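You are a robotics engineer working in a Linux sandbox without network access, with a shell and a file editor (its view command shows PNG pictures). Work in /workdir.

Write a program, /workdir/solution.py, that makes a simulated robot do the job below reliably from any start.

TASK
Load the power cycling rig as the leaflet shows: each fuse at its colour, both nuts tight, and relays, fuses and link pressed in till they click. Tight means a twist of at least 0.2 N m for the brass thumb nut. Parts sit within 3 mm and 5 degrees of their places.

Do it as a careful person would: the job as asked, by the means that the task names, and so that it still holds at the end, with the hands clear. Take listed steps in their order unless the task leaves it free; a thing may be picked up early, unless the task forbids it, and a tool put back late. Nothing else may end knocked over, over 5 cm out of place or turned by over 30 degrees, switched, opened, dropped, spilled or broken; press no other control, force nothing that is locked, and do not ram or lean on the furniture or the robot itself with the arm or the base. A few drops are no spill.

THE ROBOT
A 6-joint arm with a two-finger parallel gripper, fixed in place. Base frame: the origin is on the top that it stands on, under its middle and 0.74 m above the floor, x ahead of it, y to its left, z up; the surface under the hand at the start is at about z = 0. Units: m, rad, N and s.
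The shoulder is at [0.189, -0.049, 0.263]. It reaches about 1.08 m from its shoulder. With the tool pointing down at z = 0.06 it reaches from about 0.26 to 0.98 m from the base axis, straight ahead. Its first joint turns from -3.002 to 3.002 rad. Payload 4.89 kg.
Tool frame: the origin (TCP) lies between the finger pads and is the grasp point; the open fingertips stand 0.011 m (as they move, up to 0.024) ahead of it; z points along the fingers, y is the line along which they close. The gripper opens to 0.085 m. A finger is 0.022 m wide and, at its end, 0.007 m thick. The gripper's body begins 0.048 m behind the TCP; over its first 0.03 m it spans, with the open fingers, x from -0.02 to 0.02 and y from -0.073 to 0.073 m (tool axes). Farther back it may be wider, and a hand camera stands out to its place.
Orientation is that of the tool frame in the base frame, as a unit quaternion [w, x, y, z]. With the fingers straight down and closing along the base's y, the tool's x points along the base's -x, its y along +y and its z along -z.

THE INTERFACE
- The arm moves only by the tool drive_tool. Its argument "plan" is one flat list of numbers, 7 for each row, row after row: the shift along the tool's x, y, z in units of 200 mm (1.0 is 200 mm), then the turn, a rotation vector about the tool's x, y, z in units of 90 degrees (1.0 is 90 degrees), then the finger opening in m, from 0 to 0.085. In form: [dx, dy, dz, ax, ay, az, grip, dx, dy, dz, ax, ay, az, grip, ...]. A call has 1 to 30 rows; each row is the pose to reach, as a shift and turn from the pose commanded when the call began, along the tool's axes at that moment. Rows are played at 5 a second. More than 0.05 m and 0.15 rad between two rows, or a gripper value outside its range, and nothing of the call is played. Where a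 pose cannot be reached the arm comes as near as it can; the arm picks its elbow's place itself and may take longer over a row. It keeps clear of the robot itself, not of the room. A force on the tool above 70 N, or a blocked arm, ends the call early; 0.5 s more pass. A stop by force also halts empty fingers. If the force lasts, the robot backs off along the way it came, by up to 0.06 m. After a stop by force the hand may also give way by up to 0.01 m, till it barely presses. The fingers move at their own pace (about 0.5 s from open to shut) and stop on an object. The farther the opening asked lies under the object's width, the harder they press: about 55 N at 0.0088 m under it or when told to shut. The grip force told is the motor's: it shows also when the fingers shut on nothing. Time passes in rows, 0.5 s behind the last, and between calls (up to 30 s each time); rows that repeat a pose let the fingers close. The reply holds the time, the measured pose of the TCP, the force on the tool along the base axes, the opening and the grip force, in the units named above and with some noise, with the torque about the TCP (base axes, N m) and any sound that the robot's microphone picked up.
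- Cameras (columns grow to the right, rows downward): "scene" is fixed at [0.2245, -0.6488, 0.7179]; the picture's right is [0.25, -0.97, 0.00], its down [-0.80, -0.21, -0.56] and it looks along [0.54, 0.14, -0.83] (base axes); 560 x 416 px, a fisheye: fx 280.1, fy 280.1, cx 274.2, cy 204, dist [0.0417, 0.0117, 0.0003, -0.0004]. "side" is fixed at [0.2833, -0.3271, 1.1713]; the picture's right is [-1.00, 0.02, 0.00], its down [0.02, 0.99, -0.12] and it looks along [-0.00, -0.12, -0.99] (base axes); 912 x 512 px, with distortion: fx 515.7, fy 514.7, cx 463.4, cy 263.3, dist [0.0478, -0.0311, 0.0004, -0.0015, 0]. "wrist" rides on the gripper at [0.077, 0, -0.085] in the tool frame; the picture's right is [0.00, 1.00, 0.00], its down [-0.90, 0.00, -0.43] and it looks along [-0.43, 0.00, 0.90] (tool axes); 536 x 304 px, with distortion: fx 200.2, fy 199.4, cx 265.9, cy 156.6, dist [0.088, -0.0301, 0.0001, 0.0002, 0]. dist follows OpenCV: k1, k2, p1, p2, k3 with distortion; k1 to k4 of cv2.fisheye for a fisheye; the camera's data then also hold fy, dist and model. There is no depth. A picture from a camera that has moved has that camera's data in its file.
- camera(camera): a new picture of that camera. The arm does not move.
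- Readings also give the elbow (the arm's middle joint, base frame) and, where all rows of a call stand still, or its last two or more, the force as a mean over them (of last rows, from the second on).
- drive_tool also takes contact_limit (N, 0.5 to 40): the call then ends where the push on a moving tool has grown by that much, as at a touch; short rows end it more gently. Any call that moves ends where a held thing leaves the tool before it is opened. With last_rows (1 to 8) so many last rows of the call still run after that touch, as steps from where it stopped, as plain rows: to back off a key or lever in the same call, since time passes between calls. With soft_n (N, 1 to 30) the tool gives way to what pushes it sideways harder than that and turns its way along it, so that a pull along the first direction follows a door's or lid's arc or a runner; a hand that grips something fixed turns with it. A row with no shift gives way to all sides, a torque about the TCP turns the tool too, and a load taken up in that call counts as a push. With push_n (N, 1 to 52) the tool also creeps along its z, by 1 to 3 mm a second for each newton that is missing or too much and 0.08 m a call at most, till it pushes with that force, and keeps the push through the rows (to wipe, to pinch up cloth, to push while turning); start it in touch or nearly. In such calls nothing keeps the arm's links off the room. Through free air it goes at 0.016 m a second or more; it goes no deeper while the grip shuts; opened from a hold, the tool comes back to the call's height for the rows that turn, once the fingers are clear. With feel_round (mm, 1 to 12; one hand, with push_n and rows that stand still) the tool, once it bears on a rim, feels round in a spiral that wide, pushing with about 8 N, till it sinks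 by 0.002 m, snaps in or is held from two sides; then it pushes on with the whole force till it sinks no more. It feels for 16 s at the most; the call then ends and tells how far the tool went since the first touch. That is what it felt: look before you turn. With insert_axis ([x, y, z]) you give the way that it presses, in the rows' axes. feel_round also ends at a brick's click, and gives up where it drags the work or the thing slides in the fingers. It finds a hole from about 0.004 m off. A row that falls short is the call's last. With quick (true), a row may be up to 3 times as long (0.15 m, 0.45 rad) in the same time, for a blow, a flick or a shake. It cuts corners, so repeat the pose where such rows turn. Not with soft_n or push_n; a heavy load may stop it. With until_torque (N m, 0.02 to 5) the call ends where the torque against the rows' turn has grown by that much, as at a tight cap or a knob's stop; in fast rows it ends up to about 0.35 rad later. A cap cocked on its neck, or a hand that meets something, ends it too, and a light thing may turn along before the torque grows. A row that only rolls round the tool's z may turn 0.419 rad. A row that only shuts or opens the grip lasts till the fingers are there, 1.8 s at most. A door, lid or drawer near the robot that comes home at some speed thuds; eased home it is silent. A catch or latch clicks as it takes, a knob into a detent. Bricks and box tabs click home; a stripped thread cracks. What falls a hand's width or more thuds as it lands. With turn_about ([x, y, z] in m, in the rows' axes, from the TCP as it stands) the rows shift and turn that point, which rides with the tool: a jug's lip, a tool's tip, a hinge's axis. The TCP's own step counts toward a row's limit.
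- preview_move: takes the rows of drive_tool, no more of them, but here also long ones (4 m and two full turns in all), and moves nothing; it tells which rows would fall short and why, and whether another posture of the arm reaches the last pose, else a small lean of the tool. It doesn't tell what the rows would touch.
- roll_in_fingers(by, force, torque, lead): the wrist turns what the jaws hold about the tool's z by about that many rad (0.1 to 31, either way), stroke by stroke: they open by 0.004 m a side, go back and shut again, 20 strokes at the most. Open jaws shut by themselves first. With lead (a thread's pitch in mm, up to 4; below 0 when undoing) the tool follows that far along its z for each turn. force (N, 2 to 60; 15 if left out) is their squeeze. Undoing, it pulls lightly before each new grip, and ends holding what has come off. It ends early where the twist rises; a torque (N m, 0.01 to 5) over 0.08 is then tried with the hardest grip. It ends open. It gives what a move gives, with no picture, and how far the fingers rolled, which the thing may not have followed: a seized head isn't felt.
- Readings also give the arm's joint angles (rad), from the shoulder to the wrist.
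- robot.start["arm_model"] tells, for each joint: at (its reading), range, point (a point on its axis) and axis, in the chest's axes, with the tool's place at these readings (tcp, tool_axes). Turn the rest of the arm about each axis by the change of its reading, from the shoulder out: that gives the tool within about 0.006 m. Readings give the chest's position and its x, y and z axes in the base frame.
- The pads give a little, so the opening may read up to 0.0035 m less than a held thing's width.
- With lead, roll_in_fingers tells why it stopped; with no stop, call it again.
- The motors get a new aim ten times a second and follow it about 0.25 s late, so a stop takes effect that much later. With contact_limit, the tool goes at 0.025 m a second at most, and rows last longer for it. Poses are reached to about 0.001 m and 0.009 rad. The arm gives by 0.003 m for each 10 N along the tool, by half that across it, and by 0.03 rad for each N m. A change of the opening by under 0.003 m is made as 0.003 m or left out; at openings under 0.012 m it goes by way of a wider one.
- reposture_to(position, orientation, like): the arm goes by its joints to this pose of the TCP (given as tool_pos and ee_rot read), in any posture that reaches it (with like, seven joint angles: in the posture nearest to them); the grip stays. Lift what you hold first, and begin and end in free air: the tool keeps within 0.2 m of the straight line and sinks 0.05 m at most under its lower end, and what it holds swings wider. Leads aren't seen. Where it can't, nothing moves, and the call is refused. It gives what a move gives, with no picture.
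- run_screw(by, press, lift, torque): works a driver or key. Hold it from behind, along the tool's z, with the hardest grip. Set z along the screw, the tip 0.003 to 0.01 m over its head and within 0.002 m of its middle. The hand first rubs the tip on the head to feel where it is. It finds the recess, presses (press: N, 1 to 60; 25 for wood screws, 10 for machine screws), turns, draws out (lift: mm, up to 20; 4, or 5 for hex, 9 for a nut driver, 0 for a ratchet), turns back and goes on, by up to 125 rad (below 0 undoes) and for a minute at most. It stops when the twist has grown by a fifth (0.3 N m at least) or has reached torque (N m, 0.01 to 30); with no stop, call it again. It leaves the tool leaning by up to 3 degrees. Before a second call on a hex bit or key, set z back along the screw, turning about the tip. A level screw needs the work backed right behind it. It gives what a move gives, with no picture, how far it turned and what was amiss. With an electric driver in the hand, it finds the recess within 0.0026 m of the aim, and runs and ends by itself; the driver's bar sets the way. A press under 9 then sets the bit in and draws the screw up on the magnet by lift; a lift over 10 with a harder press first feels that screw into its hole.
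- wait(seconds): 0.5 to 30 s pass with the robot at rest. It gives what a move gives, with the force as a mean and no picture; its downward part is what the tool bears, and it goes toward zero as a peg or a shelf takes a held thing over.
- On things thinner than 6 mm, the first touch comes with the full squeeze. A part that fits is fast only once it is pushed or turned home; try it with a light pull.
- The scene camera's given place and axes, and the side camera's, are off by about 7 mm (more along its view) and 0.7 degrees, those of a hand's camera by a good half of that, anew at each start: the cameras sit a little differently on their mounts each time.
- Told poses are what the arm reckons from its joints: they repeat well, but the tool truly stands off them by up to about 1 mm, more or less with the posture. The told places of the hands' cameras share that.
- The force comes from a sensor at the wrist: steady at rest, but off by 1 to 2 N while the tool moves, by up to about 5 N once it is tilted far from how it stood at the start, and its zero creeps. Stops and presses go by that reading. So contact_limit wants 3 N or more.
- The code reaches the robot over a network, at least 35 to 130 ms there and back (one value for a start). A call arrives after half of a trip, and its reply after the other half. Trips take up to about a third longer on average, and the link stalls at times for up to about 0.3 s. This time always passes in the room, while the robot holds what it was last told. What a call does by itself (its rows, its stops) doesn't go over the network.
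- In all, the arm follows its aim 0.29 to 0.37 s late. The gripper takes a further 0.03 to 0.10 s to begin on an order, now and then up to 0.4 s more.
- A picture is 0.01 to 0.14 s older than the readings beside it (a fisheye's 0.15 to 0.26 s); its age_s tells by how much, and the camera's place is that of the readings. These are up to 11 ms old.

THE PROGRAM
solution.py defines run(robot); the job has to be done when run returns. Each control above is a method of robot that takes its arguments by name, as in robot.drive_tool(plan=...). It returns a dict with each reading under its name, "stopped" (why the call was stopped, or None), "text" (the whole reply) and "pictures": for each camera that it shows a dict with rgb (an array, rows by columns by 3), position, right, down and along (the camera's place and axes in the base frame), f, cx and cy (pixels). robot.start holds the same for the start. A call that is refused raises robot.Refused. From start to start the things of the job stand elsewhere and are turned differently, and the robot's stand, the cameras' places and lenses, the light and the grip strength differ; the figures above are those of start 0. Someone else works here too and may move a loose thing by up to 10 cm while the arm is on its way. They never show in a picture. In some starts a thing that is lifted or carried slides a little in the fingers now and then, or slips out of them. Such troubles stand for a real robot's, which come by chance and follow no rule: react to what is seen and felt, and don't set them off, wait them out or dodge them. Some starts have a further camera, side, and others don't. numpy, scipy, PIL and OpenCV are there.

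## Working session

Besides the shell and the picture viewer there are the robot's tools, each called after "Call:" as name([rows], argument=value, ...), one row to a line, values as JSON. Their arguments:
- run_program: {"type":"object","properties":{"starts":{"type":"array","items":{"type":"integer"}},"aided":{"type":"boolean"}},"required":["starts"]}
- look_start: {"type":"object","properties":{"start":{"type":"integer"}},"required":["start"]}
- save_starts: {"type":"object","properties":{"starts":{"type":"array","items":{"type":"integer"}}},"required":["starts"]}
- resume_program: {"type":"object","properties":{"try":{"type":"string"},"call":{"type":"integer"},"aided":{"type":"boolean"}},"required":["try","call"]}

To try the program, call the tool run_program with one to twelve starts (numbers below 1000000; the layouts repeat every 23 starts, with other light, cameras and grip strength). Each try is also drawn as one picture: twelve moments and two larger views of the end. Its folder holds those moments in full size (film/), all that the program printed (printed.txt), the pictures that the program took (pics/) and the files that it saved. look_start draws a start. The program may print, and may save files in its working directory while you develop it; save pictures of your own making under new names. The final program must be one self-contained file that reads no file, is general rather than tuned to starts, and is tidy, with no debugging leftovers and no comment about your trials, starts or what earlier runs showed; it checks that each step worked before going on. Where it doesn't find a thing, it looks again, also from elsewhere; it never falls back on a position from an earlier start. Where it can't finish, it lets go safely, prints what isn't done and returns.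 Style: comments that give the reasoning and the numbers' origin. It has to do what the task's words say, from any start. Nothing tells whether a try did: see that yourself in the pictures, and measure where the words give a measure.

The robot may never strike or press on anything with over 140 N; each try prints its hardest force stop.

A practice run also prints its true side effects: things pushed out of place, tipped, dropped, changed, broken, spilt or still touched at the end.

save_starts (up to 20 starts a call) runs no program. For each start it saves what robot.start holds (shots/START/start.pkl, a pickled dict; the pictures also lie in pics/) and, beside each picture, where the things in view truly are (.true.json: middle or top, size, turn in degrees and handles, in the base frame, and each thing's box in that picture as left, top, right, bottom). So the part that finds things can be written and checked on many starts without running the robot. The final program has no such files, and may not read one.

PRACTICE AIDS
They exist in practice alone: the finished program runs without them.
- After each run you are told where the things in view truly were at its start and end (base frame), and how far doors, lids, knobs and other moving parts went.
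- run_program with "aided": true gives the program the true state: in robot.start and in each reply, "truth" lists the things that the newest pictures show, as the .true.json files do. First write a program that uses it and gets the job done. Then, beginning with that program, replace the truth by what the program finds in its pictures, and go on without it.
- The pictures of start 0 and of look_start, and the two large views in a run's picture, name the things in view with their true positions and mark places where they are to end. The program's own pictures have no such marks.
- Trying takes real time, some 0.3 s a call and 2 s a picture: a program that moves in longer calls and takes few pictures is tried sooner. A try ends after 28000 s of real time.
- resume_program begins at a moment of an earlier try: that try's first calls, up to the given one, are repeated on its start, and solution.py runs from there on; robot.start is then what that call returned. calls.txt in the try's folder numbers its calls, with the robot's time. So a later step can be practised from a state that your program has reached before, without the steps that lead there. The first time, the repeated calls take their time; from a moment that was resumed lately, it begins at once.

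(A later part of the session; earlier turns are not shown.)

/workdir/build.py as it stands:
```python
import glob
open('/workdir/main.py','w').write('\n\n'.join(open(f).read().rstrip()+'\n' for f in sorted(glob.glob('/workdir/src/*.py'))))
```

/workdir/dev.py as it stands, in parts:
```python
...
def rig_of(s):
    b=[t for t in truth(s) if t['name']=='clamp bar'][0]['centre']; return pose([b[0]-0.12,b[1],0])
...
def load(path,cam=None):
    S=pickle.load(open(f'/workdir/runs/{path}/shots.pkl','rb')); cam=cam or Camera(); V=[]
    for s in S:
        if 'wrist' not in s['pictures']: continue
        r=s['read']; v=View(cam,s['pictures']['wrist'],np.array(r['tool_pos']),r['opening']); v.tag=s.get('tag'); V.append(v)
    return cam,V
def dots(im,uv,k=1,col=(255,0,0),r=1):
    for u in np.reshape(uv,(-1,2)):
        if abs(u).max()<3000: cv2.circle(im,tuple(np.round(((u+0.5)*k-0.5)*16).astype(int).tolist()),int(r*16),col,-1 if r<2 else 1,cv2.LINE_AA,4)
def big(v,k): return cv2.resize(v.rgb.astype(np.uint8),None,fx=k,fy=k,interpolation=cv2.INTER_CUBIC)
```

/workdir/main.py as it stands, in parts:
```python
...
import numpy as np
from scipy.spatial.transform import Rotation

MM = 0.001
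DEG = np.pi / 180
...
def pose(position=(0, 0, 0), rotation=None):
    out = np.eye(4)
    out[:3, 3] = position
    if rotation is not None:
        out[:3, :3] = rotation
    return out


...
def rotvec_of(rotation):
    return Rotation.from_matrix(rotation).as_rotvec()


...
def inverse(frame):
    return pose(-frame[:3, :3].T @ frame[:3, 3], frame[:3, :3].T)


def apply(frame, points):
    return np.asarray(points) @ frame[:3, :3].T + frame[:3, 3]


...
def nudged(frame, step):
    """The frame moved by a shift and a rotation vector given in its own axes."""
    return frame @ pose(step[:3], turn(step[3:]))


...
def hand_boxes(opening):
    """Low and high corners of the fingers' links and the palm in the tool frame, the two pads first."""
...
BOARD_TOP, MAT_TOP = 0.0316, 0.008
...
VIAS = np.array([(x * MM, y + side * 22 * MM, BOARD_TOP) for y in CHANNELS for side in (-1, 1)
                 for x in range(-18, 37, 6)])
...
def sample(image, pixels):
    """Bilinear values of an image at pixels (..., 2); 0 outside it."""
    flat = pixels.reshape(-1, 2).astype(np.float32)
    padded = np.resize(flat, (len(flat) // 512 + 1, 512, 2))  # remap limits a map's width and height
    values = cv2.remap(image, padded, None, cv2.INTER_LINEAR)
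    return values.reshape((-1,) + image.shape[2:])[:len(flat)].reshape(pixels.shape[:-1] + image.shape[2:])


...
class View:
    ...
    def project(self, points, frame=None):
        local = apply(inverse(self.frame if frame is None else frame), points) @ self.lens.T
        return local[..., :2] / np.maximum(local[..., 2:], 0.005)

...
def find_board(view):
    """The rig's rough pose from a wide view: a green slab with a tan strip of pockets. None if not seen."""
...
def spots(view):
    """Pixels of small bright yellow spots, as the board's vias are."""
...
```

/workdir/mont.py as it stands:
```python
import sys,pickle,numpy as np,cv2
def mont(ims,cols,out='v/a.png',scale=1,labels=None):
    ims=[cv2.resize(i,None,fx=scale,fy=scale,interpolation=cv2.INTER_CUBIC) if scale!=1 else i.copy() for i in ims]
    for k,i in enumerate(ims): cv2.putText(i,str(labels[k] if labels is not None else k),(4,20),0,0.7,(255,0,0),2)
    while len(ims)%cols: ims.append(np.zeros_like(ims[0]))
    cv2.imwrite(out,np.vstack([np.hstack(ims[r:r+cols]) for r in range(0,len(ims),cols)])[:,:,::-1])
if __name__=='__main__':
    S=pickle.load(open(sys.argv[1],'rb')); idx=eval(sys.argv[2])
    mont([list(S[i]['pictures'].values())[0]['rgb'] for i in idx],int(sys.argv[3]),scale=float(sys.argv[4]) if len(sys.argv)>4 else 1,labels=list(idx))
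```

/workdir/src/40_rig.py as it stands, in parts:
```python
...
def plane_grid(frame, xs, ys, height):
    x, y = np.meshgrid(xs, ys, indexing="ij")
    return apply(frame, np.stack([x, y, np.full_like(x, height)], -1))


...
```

View /workdir/v/a.png

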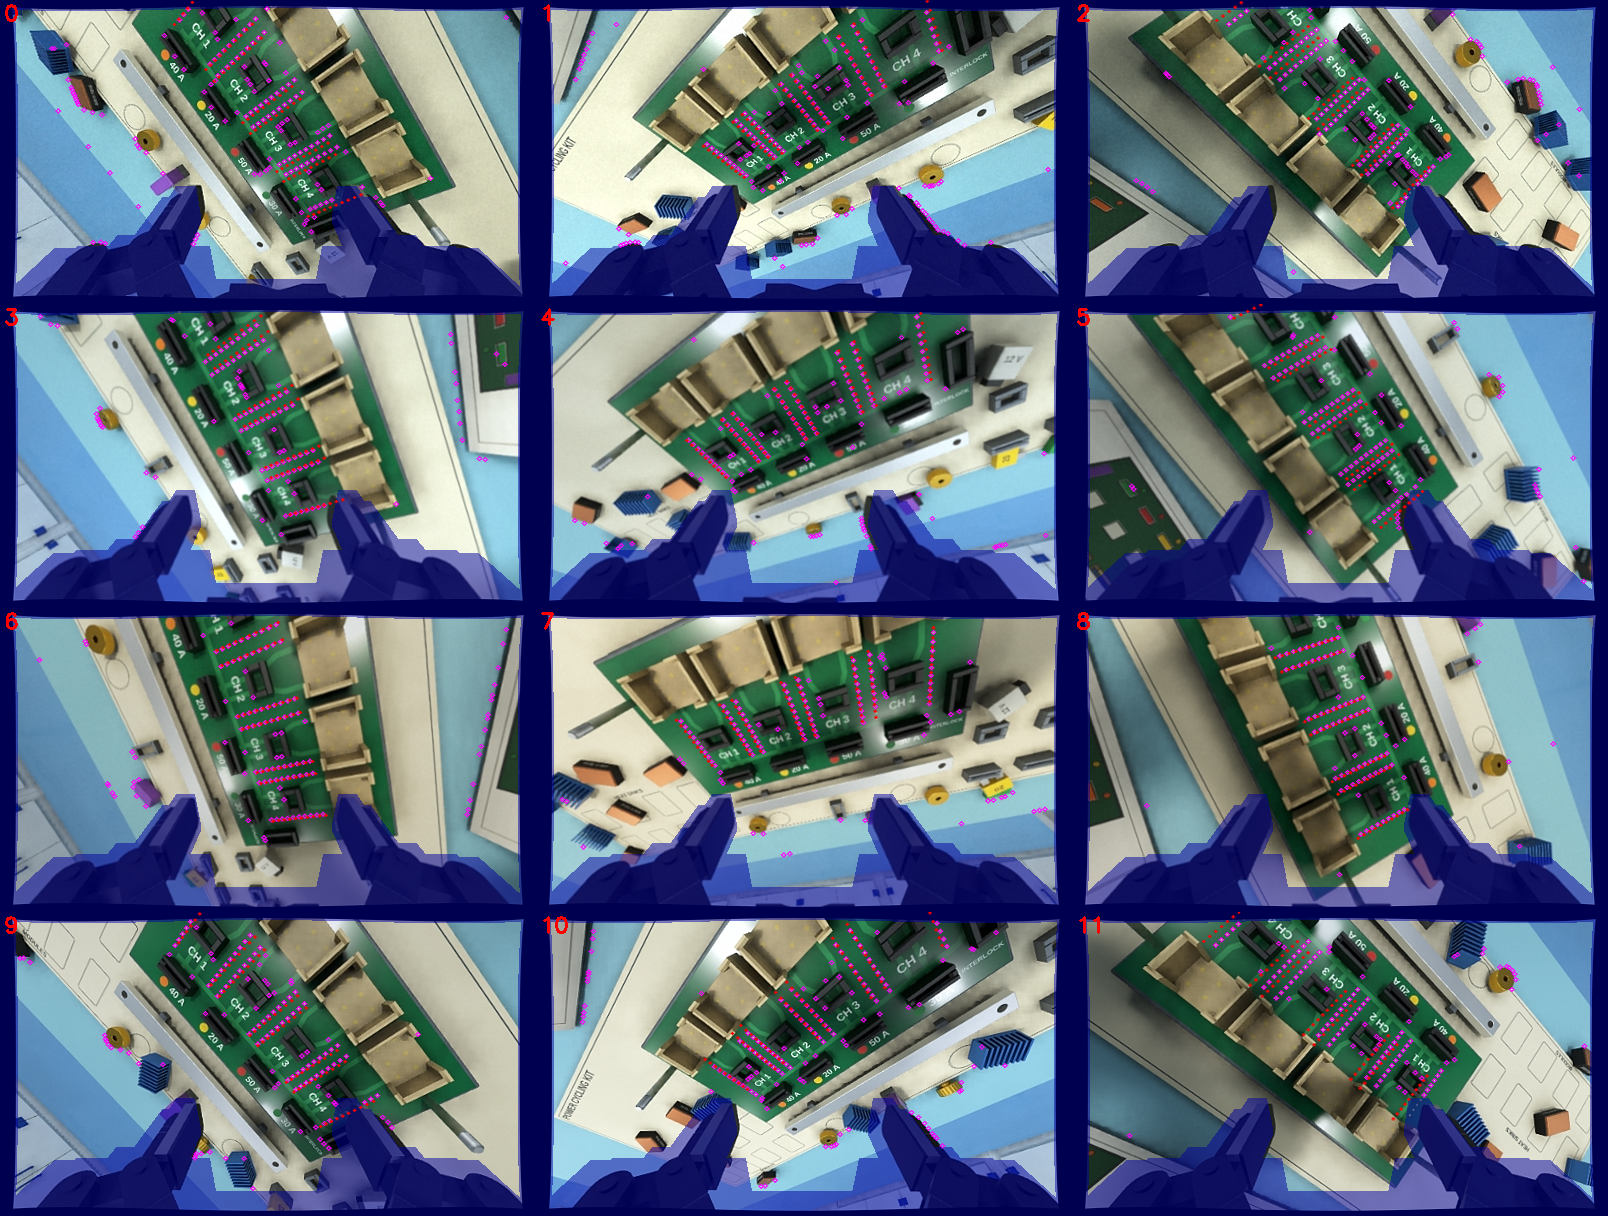

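```bash
cd /workdir; cat >> src/40_rig.py <<'EOF'


def first_pairs(view, found, rig):
    """(via, pixel) pairs while the camera may still be a centimetre off: the shift, turn and scale with most votes."""
    rays = np.column_stack([found, np.ones(len(found))]) @ np.linalg.inv(view.lens).T
    seen_from = inverse(rig) @ view.frame
    rays = rays @ seen_from[:3, :3].T
    flat = (seen_from[:3, 3] + rays * (BOARD_TOP - seen_from[2, 3]) / rays[:, 2:]) @ [1, 1j, 0]
    vias, edges = VIAS @ [1, 1j, 0], np.arange(-20, 21) * MM
    best = (-1, None)
    for scale, angle in itertools.product(np.arange(0.92, 1.085, 0.01), np.arange(-4, 4.1, 0.8) * DEG):
        gaps = flat[None] * scale * np.exp(1j * angle) - vias[:, None]
        near = gaps[np.abs(gaps) < 0.03]
        votes = cv2.GaussianBlur(np.histogram2d(near.real, near.imag, [edges, edges])[0], (0, 0), 0.8)
        row, column = np.unravel_index(votes.argmax(), votes.shape)
        if votes.max() > best[0]:
            best = (votes.max(), np.abs(gaps - complex(edges[row] + MM / 2, edges[column] + MM / 2)))
    via, spot = np.nonzero(best[1] < 1.8 * MM)
    return VIAS[via], found[spot]


def near_pairs(view, found, rig, within):
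    """(via, pixel) pairs that lie within so many pixels of each other."""
    via, spot = np.nonzero(np.linalg.norm(view.project(apply(rig, VIAS))[:, None] - found[None], axis=-1) < within)
    return VIAS[via], found[spot]


def level_step(rig, step):
    return nudged(rig, np.r_[step[:3], 0, 0, step[3]])


def solve_mount(camera, views, pairs, rig):
    """Fits the rig's place and the camera's mount error to the pairs; sets the latter, returns the former."""
    # Told spreads of the mount, and a millimetre for the height of the table.
    spread = np.r_[[5 * MM] * 3, [0.5 * DEG] * 3, 1, 1, HEIGHT_SPREAD, 1]

    def misfit(values):
        camera.mount_error = values[:6]
        moved = level_step(pose(rig[:3, 3] * [1, 1, 0], rig[:3, :3]), values[6:])
        gaps = [(view.project(apply(moved, vias)) - pixels).ravel() for view, (vias, pixels) in zip(views, pairs)]
        return np.concatenate(gaps + [values / spread])
    values = least_squares(misfit, np.zeros(10), x_scale=MM, loss="soft_l1", f_scale=1.0).x
    camera.mount_error = values[:6]
    return level_step(pose(rig[:3, 3] * [1, 1, 0], rig[:3, :3]), values[6:])


def calibrate(camera, views, rig):
    """The rig's exact pose, and the camera's mount, from views taken all round it. None if the vias don't fit."""
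    found = [spots(view) for view in views]
    first = [first_pairs(view, pixels, rig) for view, pixels in zip(views, found)]
    # One view may be paired a whole via's pitch off, so each is left out in turn, and then the neighbouring
    # pitches are tried for all together. The fit that explains most spots wins.
    best = (0, rig, np.zeros(6))
    for left_out in range(len(views)):
        kept = [k for k in range(len(views)) if k != left_out]
        rough = solve_mount(camera, [views[k] for k in kept], [first[k] for k in kept], rig)
        mount = camera.mount_error
        for pitches in (0, -1, 1):
            camera.mount_error, fitted = mount, level_step(rough, [pitches * 6 * MM, 0, 0, 0])
            for within in (2.5, 1.2):
                pairs = [near_pairs(view, pixels, fitted, within) for view, pixels in zip(views, found)]
                fitted = solve_mount(camera, views, pairs, fitted)
            counts = [len(vias) for vias, _ in pairs]
            if sum(counts) > best[0] and sorted(counts)[-3] >= 20:
                best = (sum(counts), fitted, camera.mount_error)
    camera.mount_error = best[2]
    return best[1] if best[0] else None
EOF
sed -i 's/^from scipy.spatial.transform/from scipy.optimize import least_squares\nfrom scipy.spatial.transform/' src/00_head.py; echo "HEIGHT_SPREAD = 1 * MM" >> src/10_model.py
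python3 build.py; cat > t1.py <<'EOF'
from dev import *
import main
ims=[]
for L in (0,5,13,15):
  for hs in (1,1e-5):
    main.HEIGHT_SPREAD=hs
    cam,V=load(f'008_start{L}')
    t=time.time(); rig=calibrate(cam,V[1:5],find_board(V[0])); print(L,(rig[:3,3]-rig_of(L)[:3,3])*1000,(rotvec_of(rig[:3,:3])/DEG)[2].round(2),cam.mount_error*1000,np.mean(cam.offsets,0)*1000,round(time.time()-t,1))
    o=[]
    for v in V[1:]:
        a,b=near_pairs(v,spots(v),rig,2); g=v.project(apply(rig,a))-b
        if len(a)>15:o.append((len(a),*g.mean(0).round(2).tolist(),g.std(0).mean().round(2).item()))
    print('   ',o)
EOF
python3 t1.py
```

```text
0 [ 0.5624 -0.0233 -0.2419] -0.01 [-3.3603  4.4722 -3.5503  5.9051 -3.8323 -1.2484] [-0.8748  0.0646 -0.1145] 2.0
    [(69, -0.01, -0.08, 0.06), (76, 0.11, 0.1, 0.08), (72, -0.12, 0.01, 0.07), (59, 0.03, -0.03, 0.08), (55, 0.09, -0.47, 0.1), (66, 0.23, 0.08, 0.09), (59, -0.15, 0.1, 0.12)]
0 [ 0.5138 -0.0093 -0.0004] -0.02 [-3.1846  4.6013 -3.7602  6.1349 -4.7527 -1.3237] [-0.8748  0.0646 -0.1145] 1.8
    [(69, -0.03, -0.1, 0.06), (76, 0.09, 0.11, 0.08), (72, -0.1, -0.05, 0.08), (59, 0.06, 0.05, 0.08), (55, 0.23, -0.44, 0.11), (66, 0.27, 0.05, 0.09), (59, -0.01, -0.01, 0.1)]
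5 [ 1.0702  0.1084 -0.2318] -0.14 [ 4.2024 -0.3268 -4.335  -2.9904  0.0241  0.8605] [-0.6982  0.0055 -0.0239] 1.2
    [(68, 0.02, -0.04, 0.06), (79, 0.05, 0.07, 0.07), (70, -0.09, 0.0, 0.11), (65, 0.03, -0.03, 0.11), (54, 0.64, 0.53, 0.18), (68, 0.06, 0.08, 0.06), (67, 0.02, -0.59, 0.09), (20, 0.55, -0.93, 0.2), (57, 0.15, -0.42, 0.12), (35, -0.02, -0.6, 0.11)]
5 [ 1.0273  0.1142 -0.0004] -0.15 [ 4.3663 -0.1286 -4.5061 -2.3798 -0.8335  0.7898] [-0.6982  0.0055 -0.0239] 1.8
    [(68, -0.01, -0.06, 0.07), (79, 0.03, 0.08, 0.07), (70, -0.06, -0.06, 0.13), (65, 0.05, 0.04, 0.1), (54, 0.76, 0.56, 0.22), (68, 0.09, 0.05, 0.07), (67, 0.13, -0.68, 0.12), (20, 0.78, -1.05, 0.21), (57, 0.3, -0.6, 0.15), (35, 0.08, -0.77, 0.15)]
13 [ 0.373  -0.4761 -0.7245] -0.23 [-0.9701  1.0586 -1.1868 -0.4789  0.9464  1.2251] [-0.6631  0.3631 -0.0993] 1.6
    [(70, -0.08, 0.02, 0.06), (78, 0.04, -0.06, 0.06), (69, 0.02, 0.03, 0.05), (63, 0.02, 0.02, 0.08), (46, -0.1, 0.46, 0.11), (65, -0.06, -0.04, 0.07), (62, 0.14, -0.43, 0.11), (24, 0.07, -0.93, 0.19)]
13 [ 0.2377 -0.4689 -0.0013] -0.34 [-0.5171  1.8087 -1.7085  2.1443 -1.7304  1.9858] [-0.6631  0.3631 -0.0993] 1.4
    [(70, -0.15, -0.04, 0.08), (78, -0.02, 0.0, 0.07), (69, 0.09, -0.17, 0.09), (63, 0.1, 0.25, 0.08), (46, 0.31, 0.76, 0.21), (65, -0.08, -0.11, 0.08), (62, 0.39, -0.89, 0.19)]
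15 [ 0.8601  0.2618 -0.6318] -0.3 [-5.0678  0.1345  2.6286 -2.3303 -0.7772 -4.2292] [-0.5448 -0.1265 -0.144 ] 1.8
    [(70, 0.11, -0.02, 0.07), (74, -0.04, 0.08, 0.07), (71, -0.02, -0.03, 0.06), (56, -0.05, -0.04, 0.07), (48, 0.23, 1.26, 0.14), (64, -0.08, 0.03, 0.06), (52, 0.22, -1.3, 0.17)]
15 [ 0.7333  0.3221 -0.0011] -0.36 [-4.6356  0.34    2.0304 -2.4117 -3.2632 -3.8489] [-0.5448 -0.1265 -0.144 ] 1.6
    [(70, 0.06, -0.07, 0.07), (74, -0.09, 0.13, 0.09), (71, 0.04, -0.21, 0.09), (56, 0.02, 0.18, 0.09), (44, 0.54, 1.43, 0.21), (64, -0.0, -0.08, 0.07), (43, 0.53, -1.65, 0.25)]
```

```bash
cd /workdir; cat > t1.py <<'EOF'
from dev import *
import main
ims=[]
for L in (0,5,13,15):
  for hs in (1,1e-5):
    main.HEIGHT_SPREAD=hs
    cam,V=load(f'008_start{L}')
    t=time.time(); rig=calibrate(cam,V[1:5],find_board(V[0]))
    F=[spots(v) for v in V[1:]]
    for w in (2.5,1.5):
        rig=solve_mount(cam,V[1:],[near_pairs(v,f,rig,w) for v,f in zip(V[1:],F)],rig)
    print(L,(rig[:3,3]-rig_of(L)[:3,3])*1000,(rotvec_of(rig[:3,:3])/DEG)[2].round(2),cam.mount_error*1000,round(time.time()-t,1))
    o=[]
    for v in V[1:]:
        a,b=near_pairs(v,spots(v),rig,2); g=v.project(apply(rig,a))-b
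        if len(a)>15:o.append((len(a),*g.mean(0).round(2).tolist(),g.std(0).mean().round(2).item()))
    print('   ',o)
    if hs==1:
        pickle.dump((cam.mount_error,rig),open(f'cal{L}.pkl','wb'))
        v=V[9]; im=big(v,4)
        for b in hand_boxes(v.opening)[:2]:
            P=np.array(list(itertools.product(*b.T)))
            for i,j in itertools.combinations(range(8),2):
                if (P[i]!=P[j]).sum()==1: dots(im,v.project(apply(v.tool,np.linspace(P[i],P[j],25))),4)
        ims.append(im[700:1130,560:1640])
mont(ims,2,scale=0.85)
EOF
python3 t1.py
```

```text
0 [ 0.6033 -0.0365 -0.3082] -0.05 [-3.2513  4.2274 -3.47    4.9747 -4.5667 -0.1964] 2.6
    [(69, -0.07, -0.05, 0.06), (76, 0.1, 0.15, 0.08), (72, -0.12, 0.06, 0.08), (59, 0.01, -0.06, 0.08), (55, 0.0, -0.19, 0.1), (66, 0.14, 0.11, 0.07), (59, -0.08, -0.11, 0.09)]
0 [ 0.553  -0.0287 -0.0006] -0.05 [-3.2495  4.4177 -3.7255  5.4587 -4.5651 -0.2056] 3.8
    [(69, -0.11, -0.07, 0.07), (76, 0.07, 0.21, 0.09), (72, -0.08, -0.02, 0.09), (59, 0.04, 0.05, 0.08), (55, 0.01, -0.21, 0.1), (66, 0.15, 0.09, 0.07), (59, -0.08, -0.12, 0.09)]
5 [ 1.0944  0.0546 -0.285 ] 0.0 [ 3.865  -0.6687 -4.2032 -4.3562  2.3866 -0.9058] 2.6
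    [(68, -0.03, -0.04, 0.07), (79, 0.02, 0.12, 0.07), (70, -0.1, 0.03, 0.14), (65, 0.02, -0.04, 0.1), (54, 0.15, -0.01, 0.1), (68, 0.09, 0.05, 0.06), (67, -0.08, -0.08, 0.07), (20, 0.09, -0.08, 0.18), (57, -0.05, 0.12, 0.09), (35, -0.0, -0.18, 0.06)]
5 [ 1.0529  0.0517 -0.0008] 0.01 [ 3.8807 -0.3584 -4.381  -3.1578  2.3594 -1.098 ] 3.1
    [(68, -0.07, -0.05, 0.09), (79, -0.01, 0.18, 0.07), (70, -0.05, -0.04, 0.15), (65, 0.03, 0.05, 0.11), (54, 0.17, -0.04, 0.1), (68, 0.09, 0.05, 0.06), (67, -0.08, -0.05, 0.07), (20, 0.1, -0.03, 0.18), (57, -0.04, 0.05, 0.09), (35, -0.02, -0.23, 0.06)]
13 [ 0.3797 -0.5156 -0.7609] -0.07 [-1.0443  1.1095 -1.1696 -0.1815  1.9944 -0.9584] 2.3
    [(70, -0.09, 0.02, 0.06), (78, 0.03, -0.07, 0.06), (69, 0.01, 0.04, 0.05), (63, 0.03, 0.01, 0.09), (46, -0.12, -0.0, 0.11), (65, 0.03, -0.03, 0.06), (62, 0.05, 0.1, 0.1), (24, -0.1, -0.07, 0.18)]
13 [ 0.2616 -0.5371 -0.0017] -0.06 [-0.9974  1.8699 -1.6672  2.6262  1.8296 -1.3186] 2.3
    [(70, -0.17, -0.02, 0.09), (78, -0.05, 0.06, 0.07), (69, 0.12, -0.17, 0.06), (63, 0.09, 0.26, 0.09), (46, -0.08, -0.08, 0.12), (65, 0.04, -0.05, 0.07), (62, 0.04, 0.12, 0.1), (24, -0.14, -0.26, 0.19)]
15 [ 0.86    0.1526 -0.6815] 0.03 [-5.2441  0.3441  2.7614 -1.2105  1.7253 -9.4038] 2.8
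    [(70, 0.06, -0.04, 0.05), (74, -0.12, 0.09, 0.07), (71, -0.04, -0.02, 0.06), (56, -0.03, -0.09, 0.07), (48, 0.07, 0.12, 0.09), (64, 0.12, 0.05, 0.06), (52, 0.06, -0.1, 0.12)]
15 [ 0.7442  0.1869 -0.0015] 0.03 [-5.249   0.7146  2.1581 -0.3898  1.7914 -9.3972] 2.9
    [(70, -0.02, -0.08, 0.05), (74, -0.2, 0.22, 0.08), (71, 0.03, -0.21, 0.06), (56, 0.02, 0.17, 0.07), (48, 0.11, 0.07, 0.09), (64, 0.15, 0.01, 0.06), (52, 0.07, -0.13, 0.12)]
```

View /workdir/v/a.png

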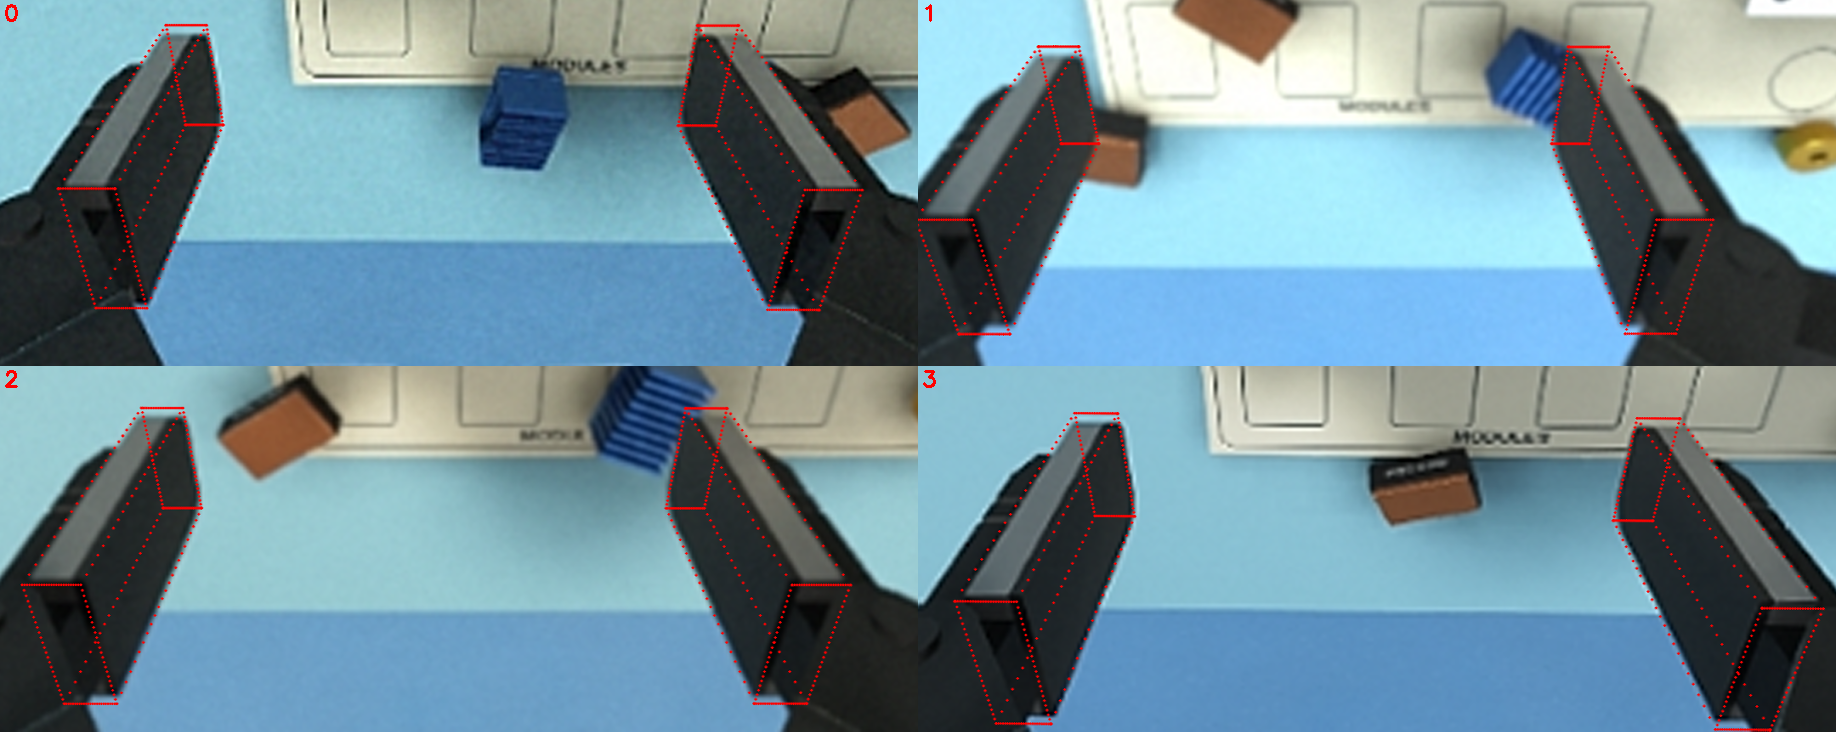

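```bash
cd /workdir
cat >> dev.py <<'EOF'
def loadcal(path,L):
    cam,V=load(path); cam.mount_error,rig=pickle.load(open(f'/workdir/cal{L}.pkl','rb')); return cam,V,rig
def ortho(v,F,z,x0,x1,y0,y1,res=0.2,step=10,gamma=0.7):
    uv=v.project(plane_grid(F,np.arange(x0,x1,res)*MM,np.arange(y0,y1,res)*MM,z*MM)).astype(np.float32)
    im=np.clip(cv2.remap(v.rgb,uv,None,cv2.INTER_CUBIC),0,255); im=(255*(im/255.)**gamma).astype(np.uint8)
    for x in np.arange(np.ceil(x0/step)*step,x1,step):
        r=int(round((x-x0)/res)); im[r,::5]=(255,0,0); cv2.putText(im,'%d'%x,(0,r-2),0,0.4,(255,0,255),1)
    for y in np.arange(np.ceil(y0/step)*step,y1,step):
        r=int(round((y-y0)/res)); im[::5,r]=(255,0,0); cv2.putText(im,'%d'%y,(r+1,10),0,0.4,(255,0,255),1)
    return im
def stack(rows,f='/workdir/v/a.png'):
    rows=[np.hstack([np.pad(i,((0,max(j.shape[0] for j in r)-i.shape[0]+4),(0,4),(0,0))) for i in r]) for r in rows]
    W=max(i.shape[1] for i in rows)
    cv2.imwrite(f,np.vstack([np.pad(i,((0,0),(0,W-i.shape[1]),(0,0))) for i in rows])[:,:,::-1])
EOF
cat > t2.py <<'EOF'
from dev import *
cam,V,rig=loadcal('005_start0',0)
cam2,W,rig2=loadcal('008_start13',13)
_,U,_=loadcal('008_start0',0)
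stack([[ortho(V[14],rig,18,80,175,150,250),ortho(V[15],rig,18,80,175,250,355),ortho(V[16],rig,24,40,135,320,400),ortho(V[16],rig,12.5,100,195,300,380)],
 [ortho(V[7],rig,18,140,215,-80,90),ortho(V[13],rig,26,90,150,50,150),ortho(W[13],rig2,22,160,225,0,90)],
 [ortho(U[6],rig,8,-140,205,250,420,0.6,20),ortho(U[10],rig,8,-10,205,-400,-240,0.4,20),ortho(V[0],rig,8,-140,205,-420,-250,0.6,20),ortho(V[7],rig,43,140,215,-30,30),ortho(W[13],rig2,18,140,215,-30,30)]])
EOF
python3 t2.py
```

```text
(no output)
```

View /workdir/v/a.png

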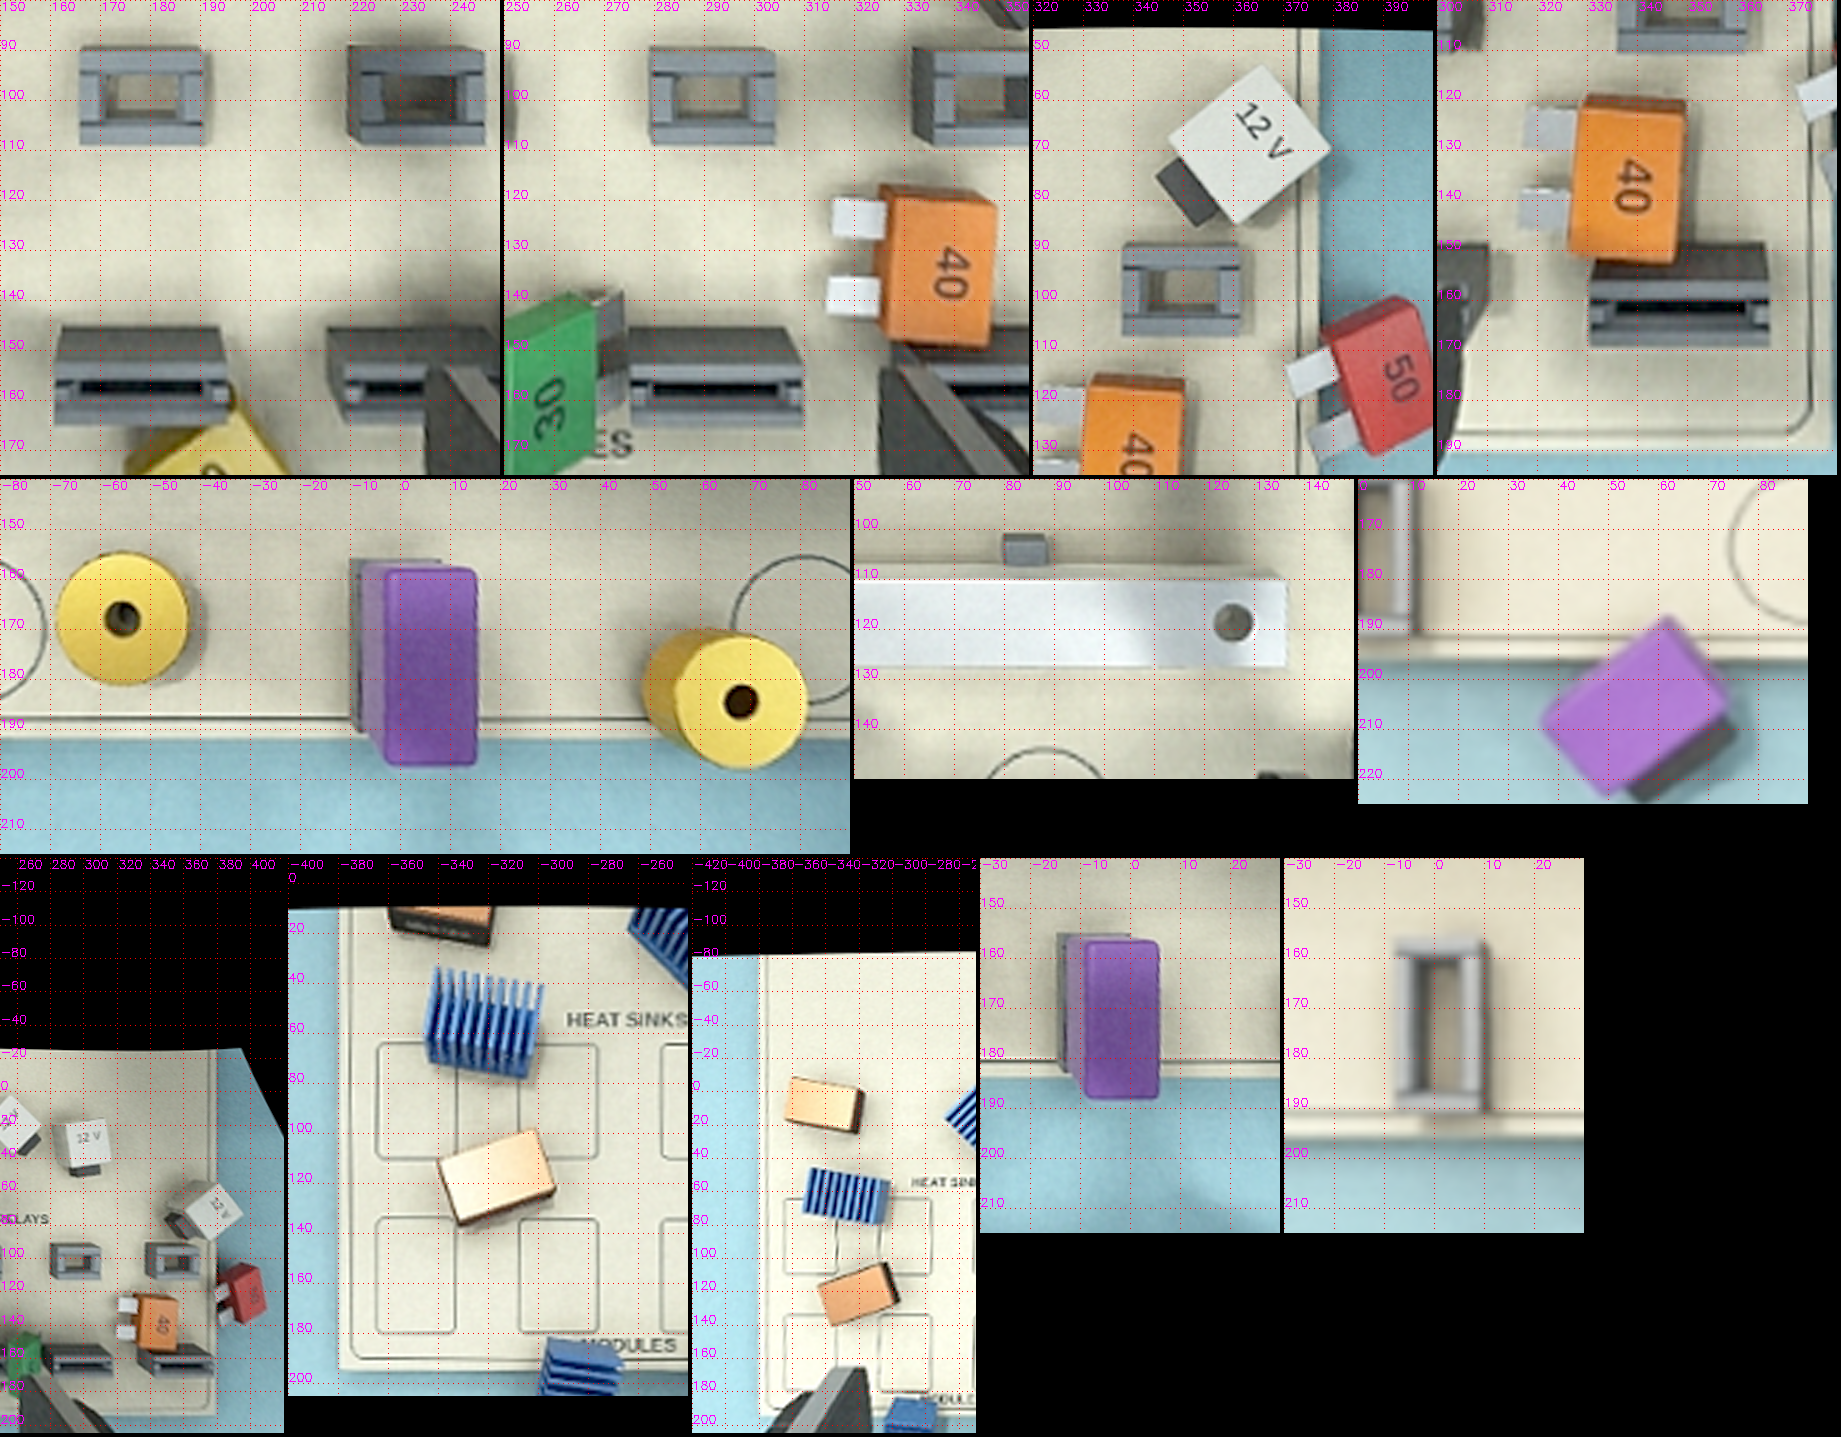

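```bash
cd /workdir; cat > t3.py <<'EOF'
from dev import *
def white(v,rig):
    P=plane_grid(rig,np.arange(-110,190,6)*MM,np.arange(-370,370,6)*MM,MAT_TOP).reshape(-1,3)
    uv=v.project(P); c=sample(v.rgb,uv)[sample(v.free,uv)>0]; l=c.sum(1)
    c=c[(l>np.percentile(l,50))&(l<np.percentile(l,85))]
    return np.median(c,0)
def hsv(c,w):
    return cv2.cvtColor((c/w*0.8*np.array([1,0.98,0.88])).astype(np.float32)[None],cv2.COLOR_RGB2HSV)[0]
ims=[]
for L in (0,5,13,15):
    cam,V,rig=loadcal(f'008_start{L}',L)
    print(L,[white(v,rig).round().astype(int).tolist() for v in V[5::2]])
    for k in (8,6,14):
        v=V[k]; w=white(v,rig); n=np.clip(v.rgb/w*0.8*np.array([1,0.98,0.88]),0,1).astype(np.float32)
        ims.append((n*255).astype(np.uint8)[:230])
mont(ims,3)
EOF
python3 t3.py
```

```text
0 [[207, 208, 183], [182, 187, 164], [184, 186, 163], [220, 220, 194], [222, 222, 193], [197, 198, 172]]
5 [[211, 214, 196], [188, 191, 173], [242, 245, 223], [205, 207, 187], [203, 206, 188], [193, 195, 176]]
13 [[218, 212, 186], [209, 203, 176], [195, 188, 162], [216, 209, 184], [227, 220, 192], [226, 219, 190]]
15 [[204, 204, 185], [192, 193, 175], [191, 191, 173], [211, 210, 193], [224, 223, 201], [198, 197, 177]]
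```

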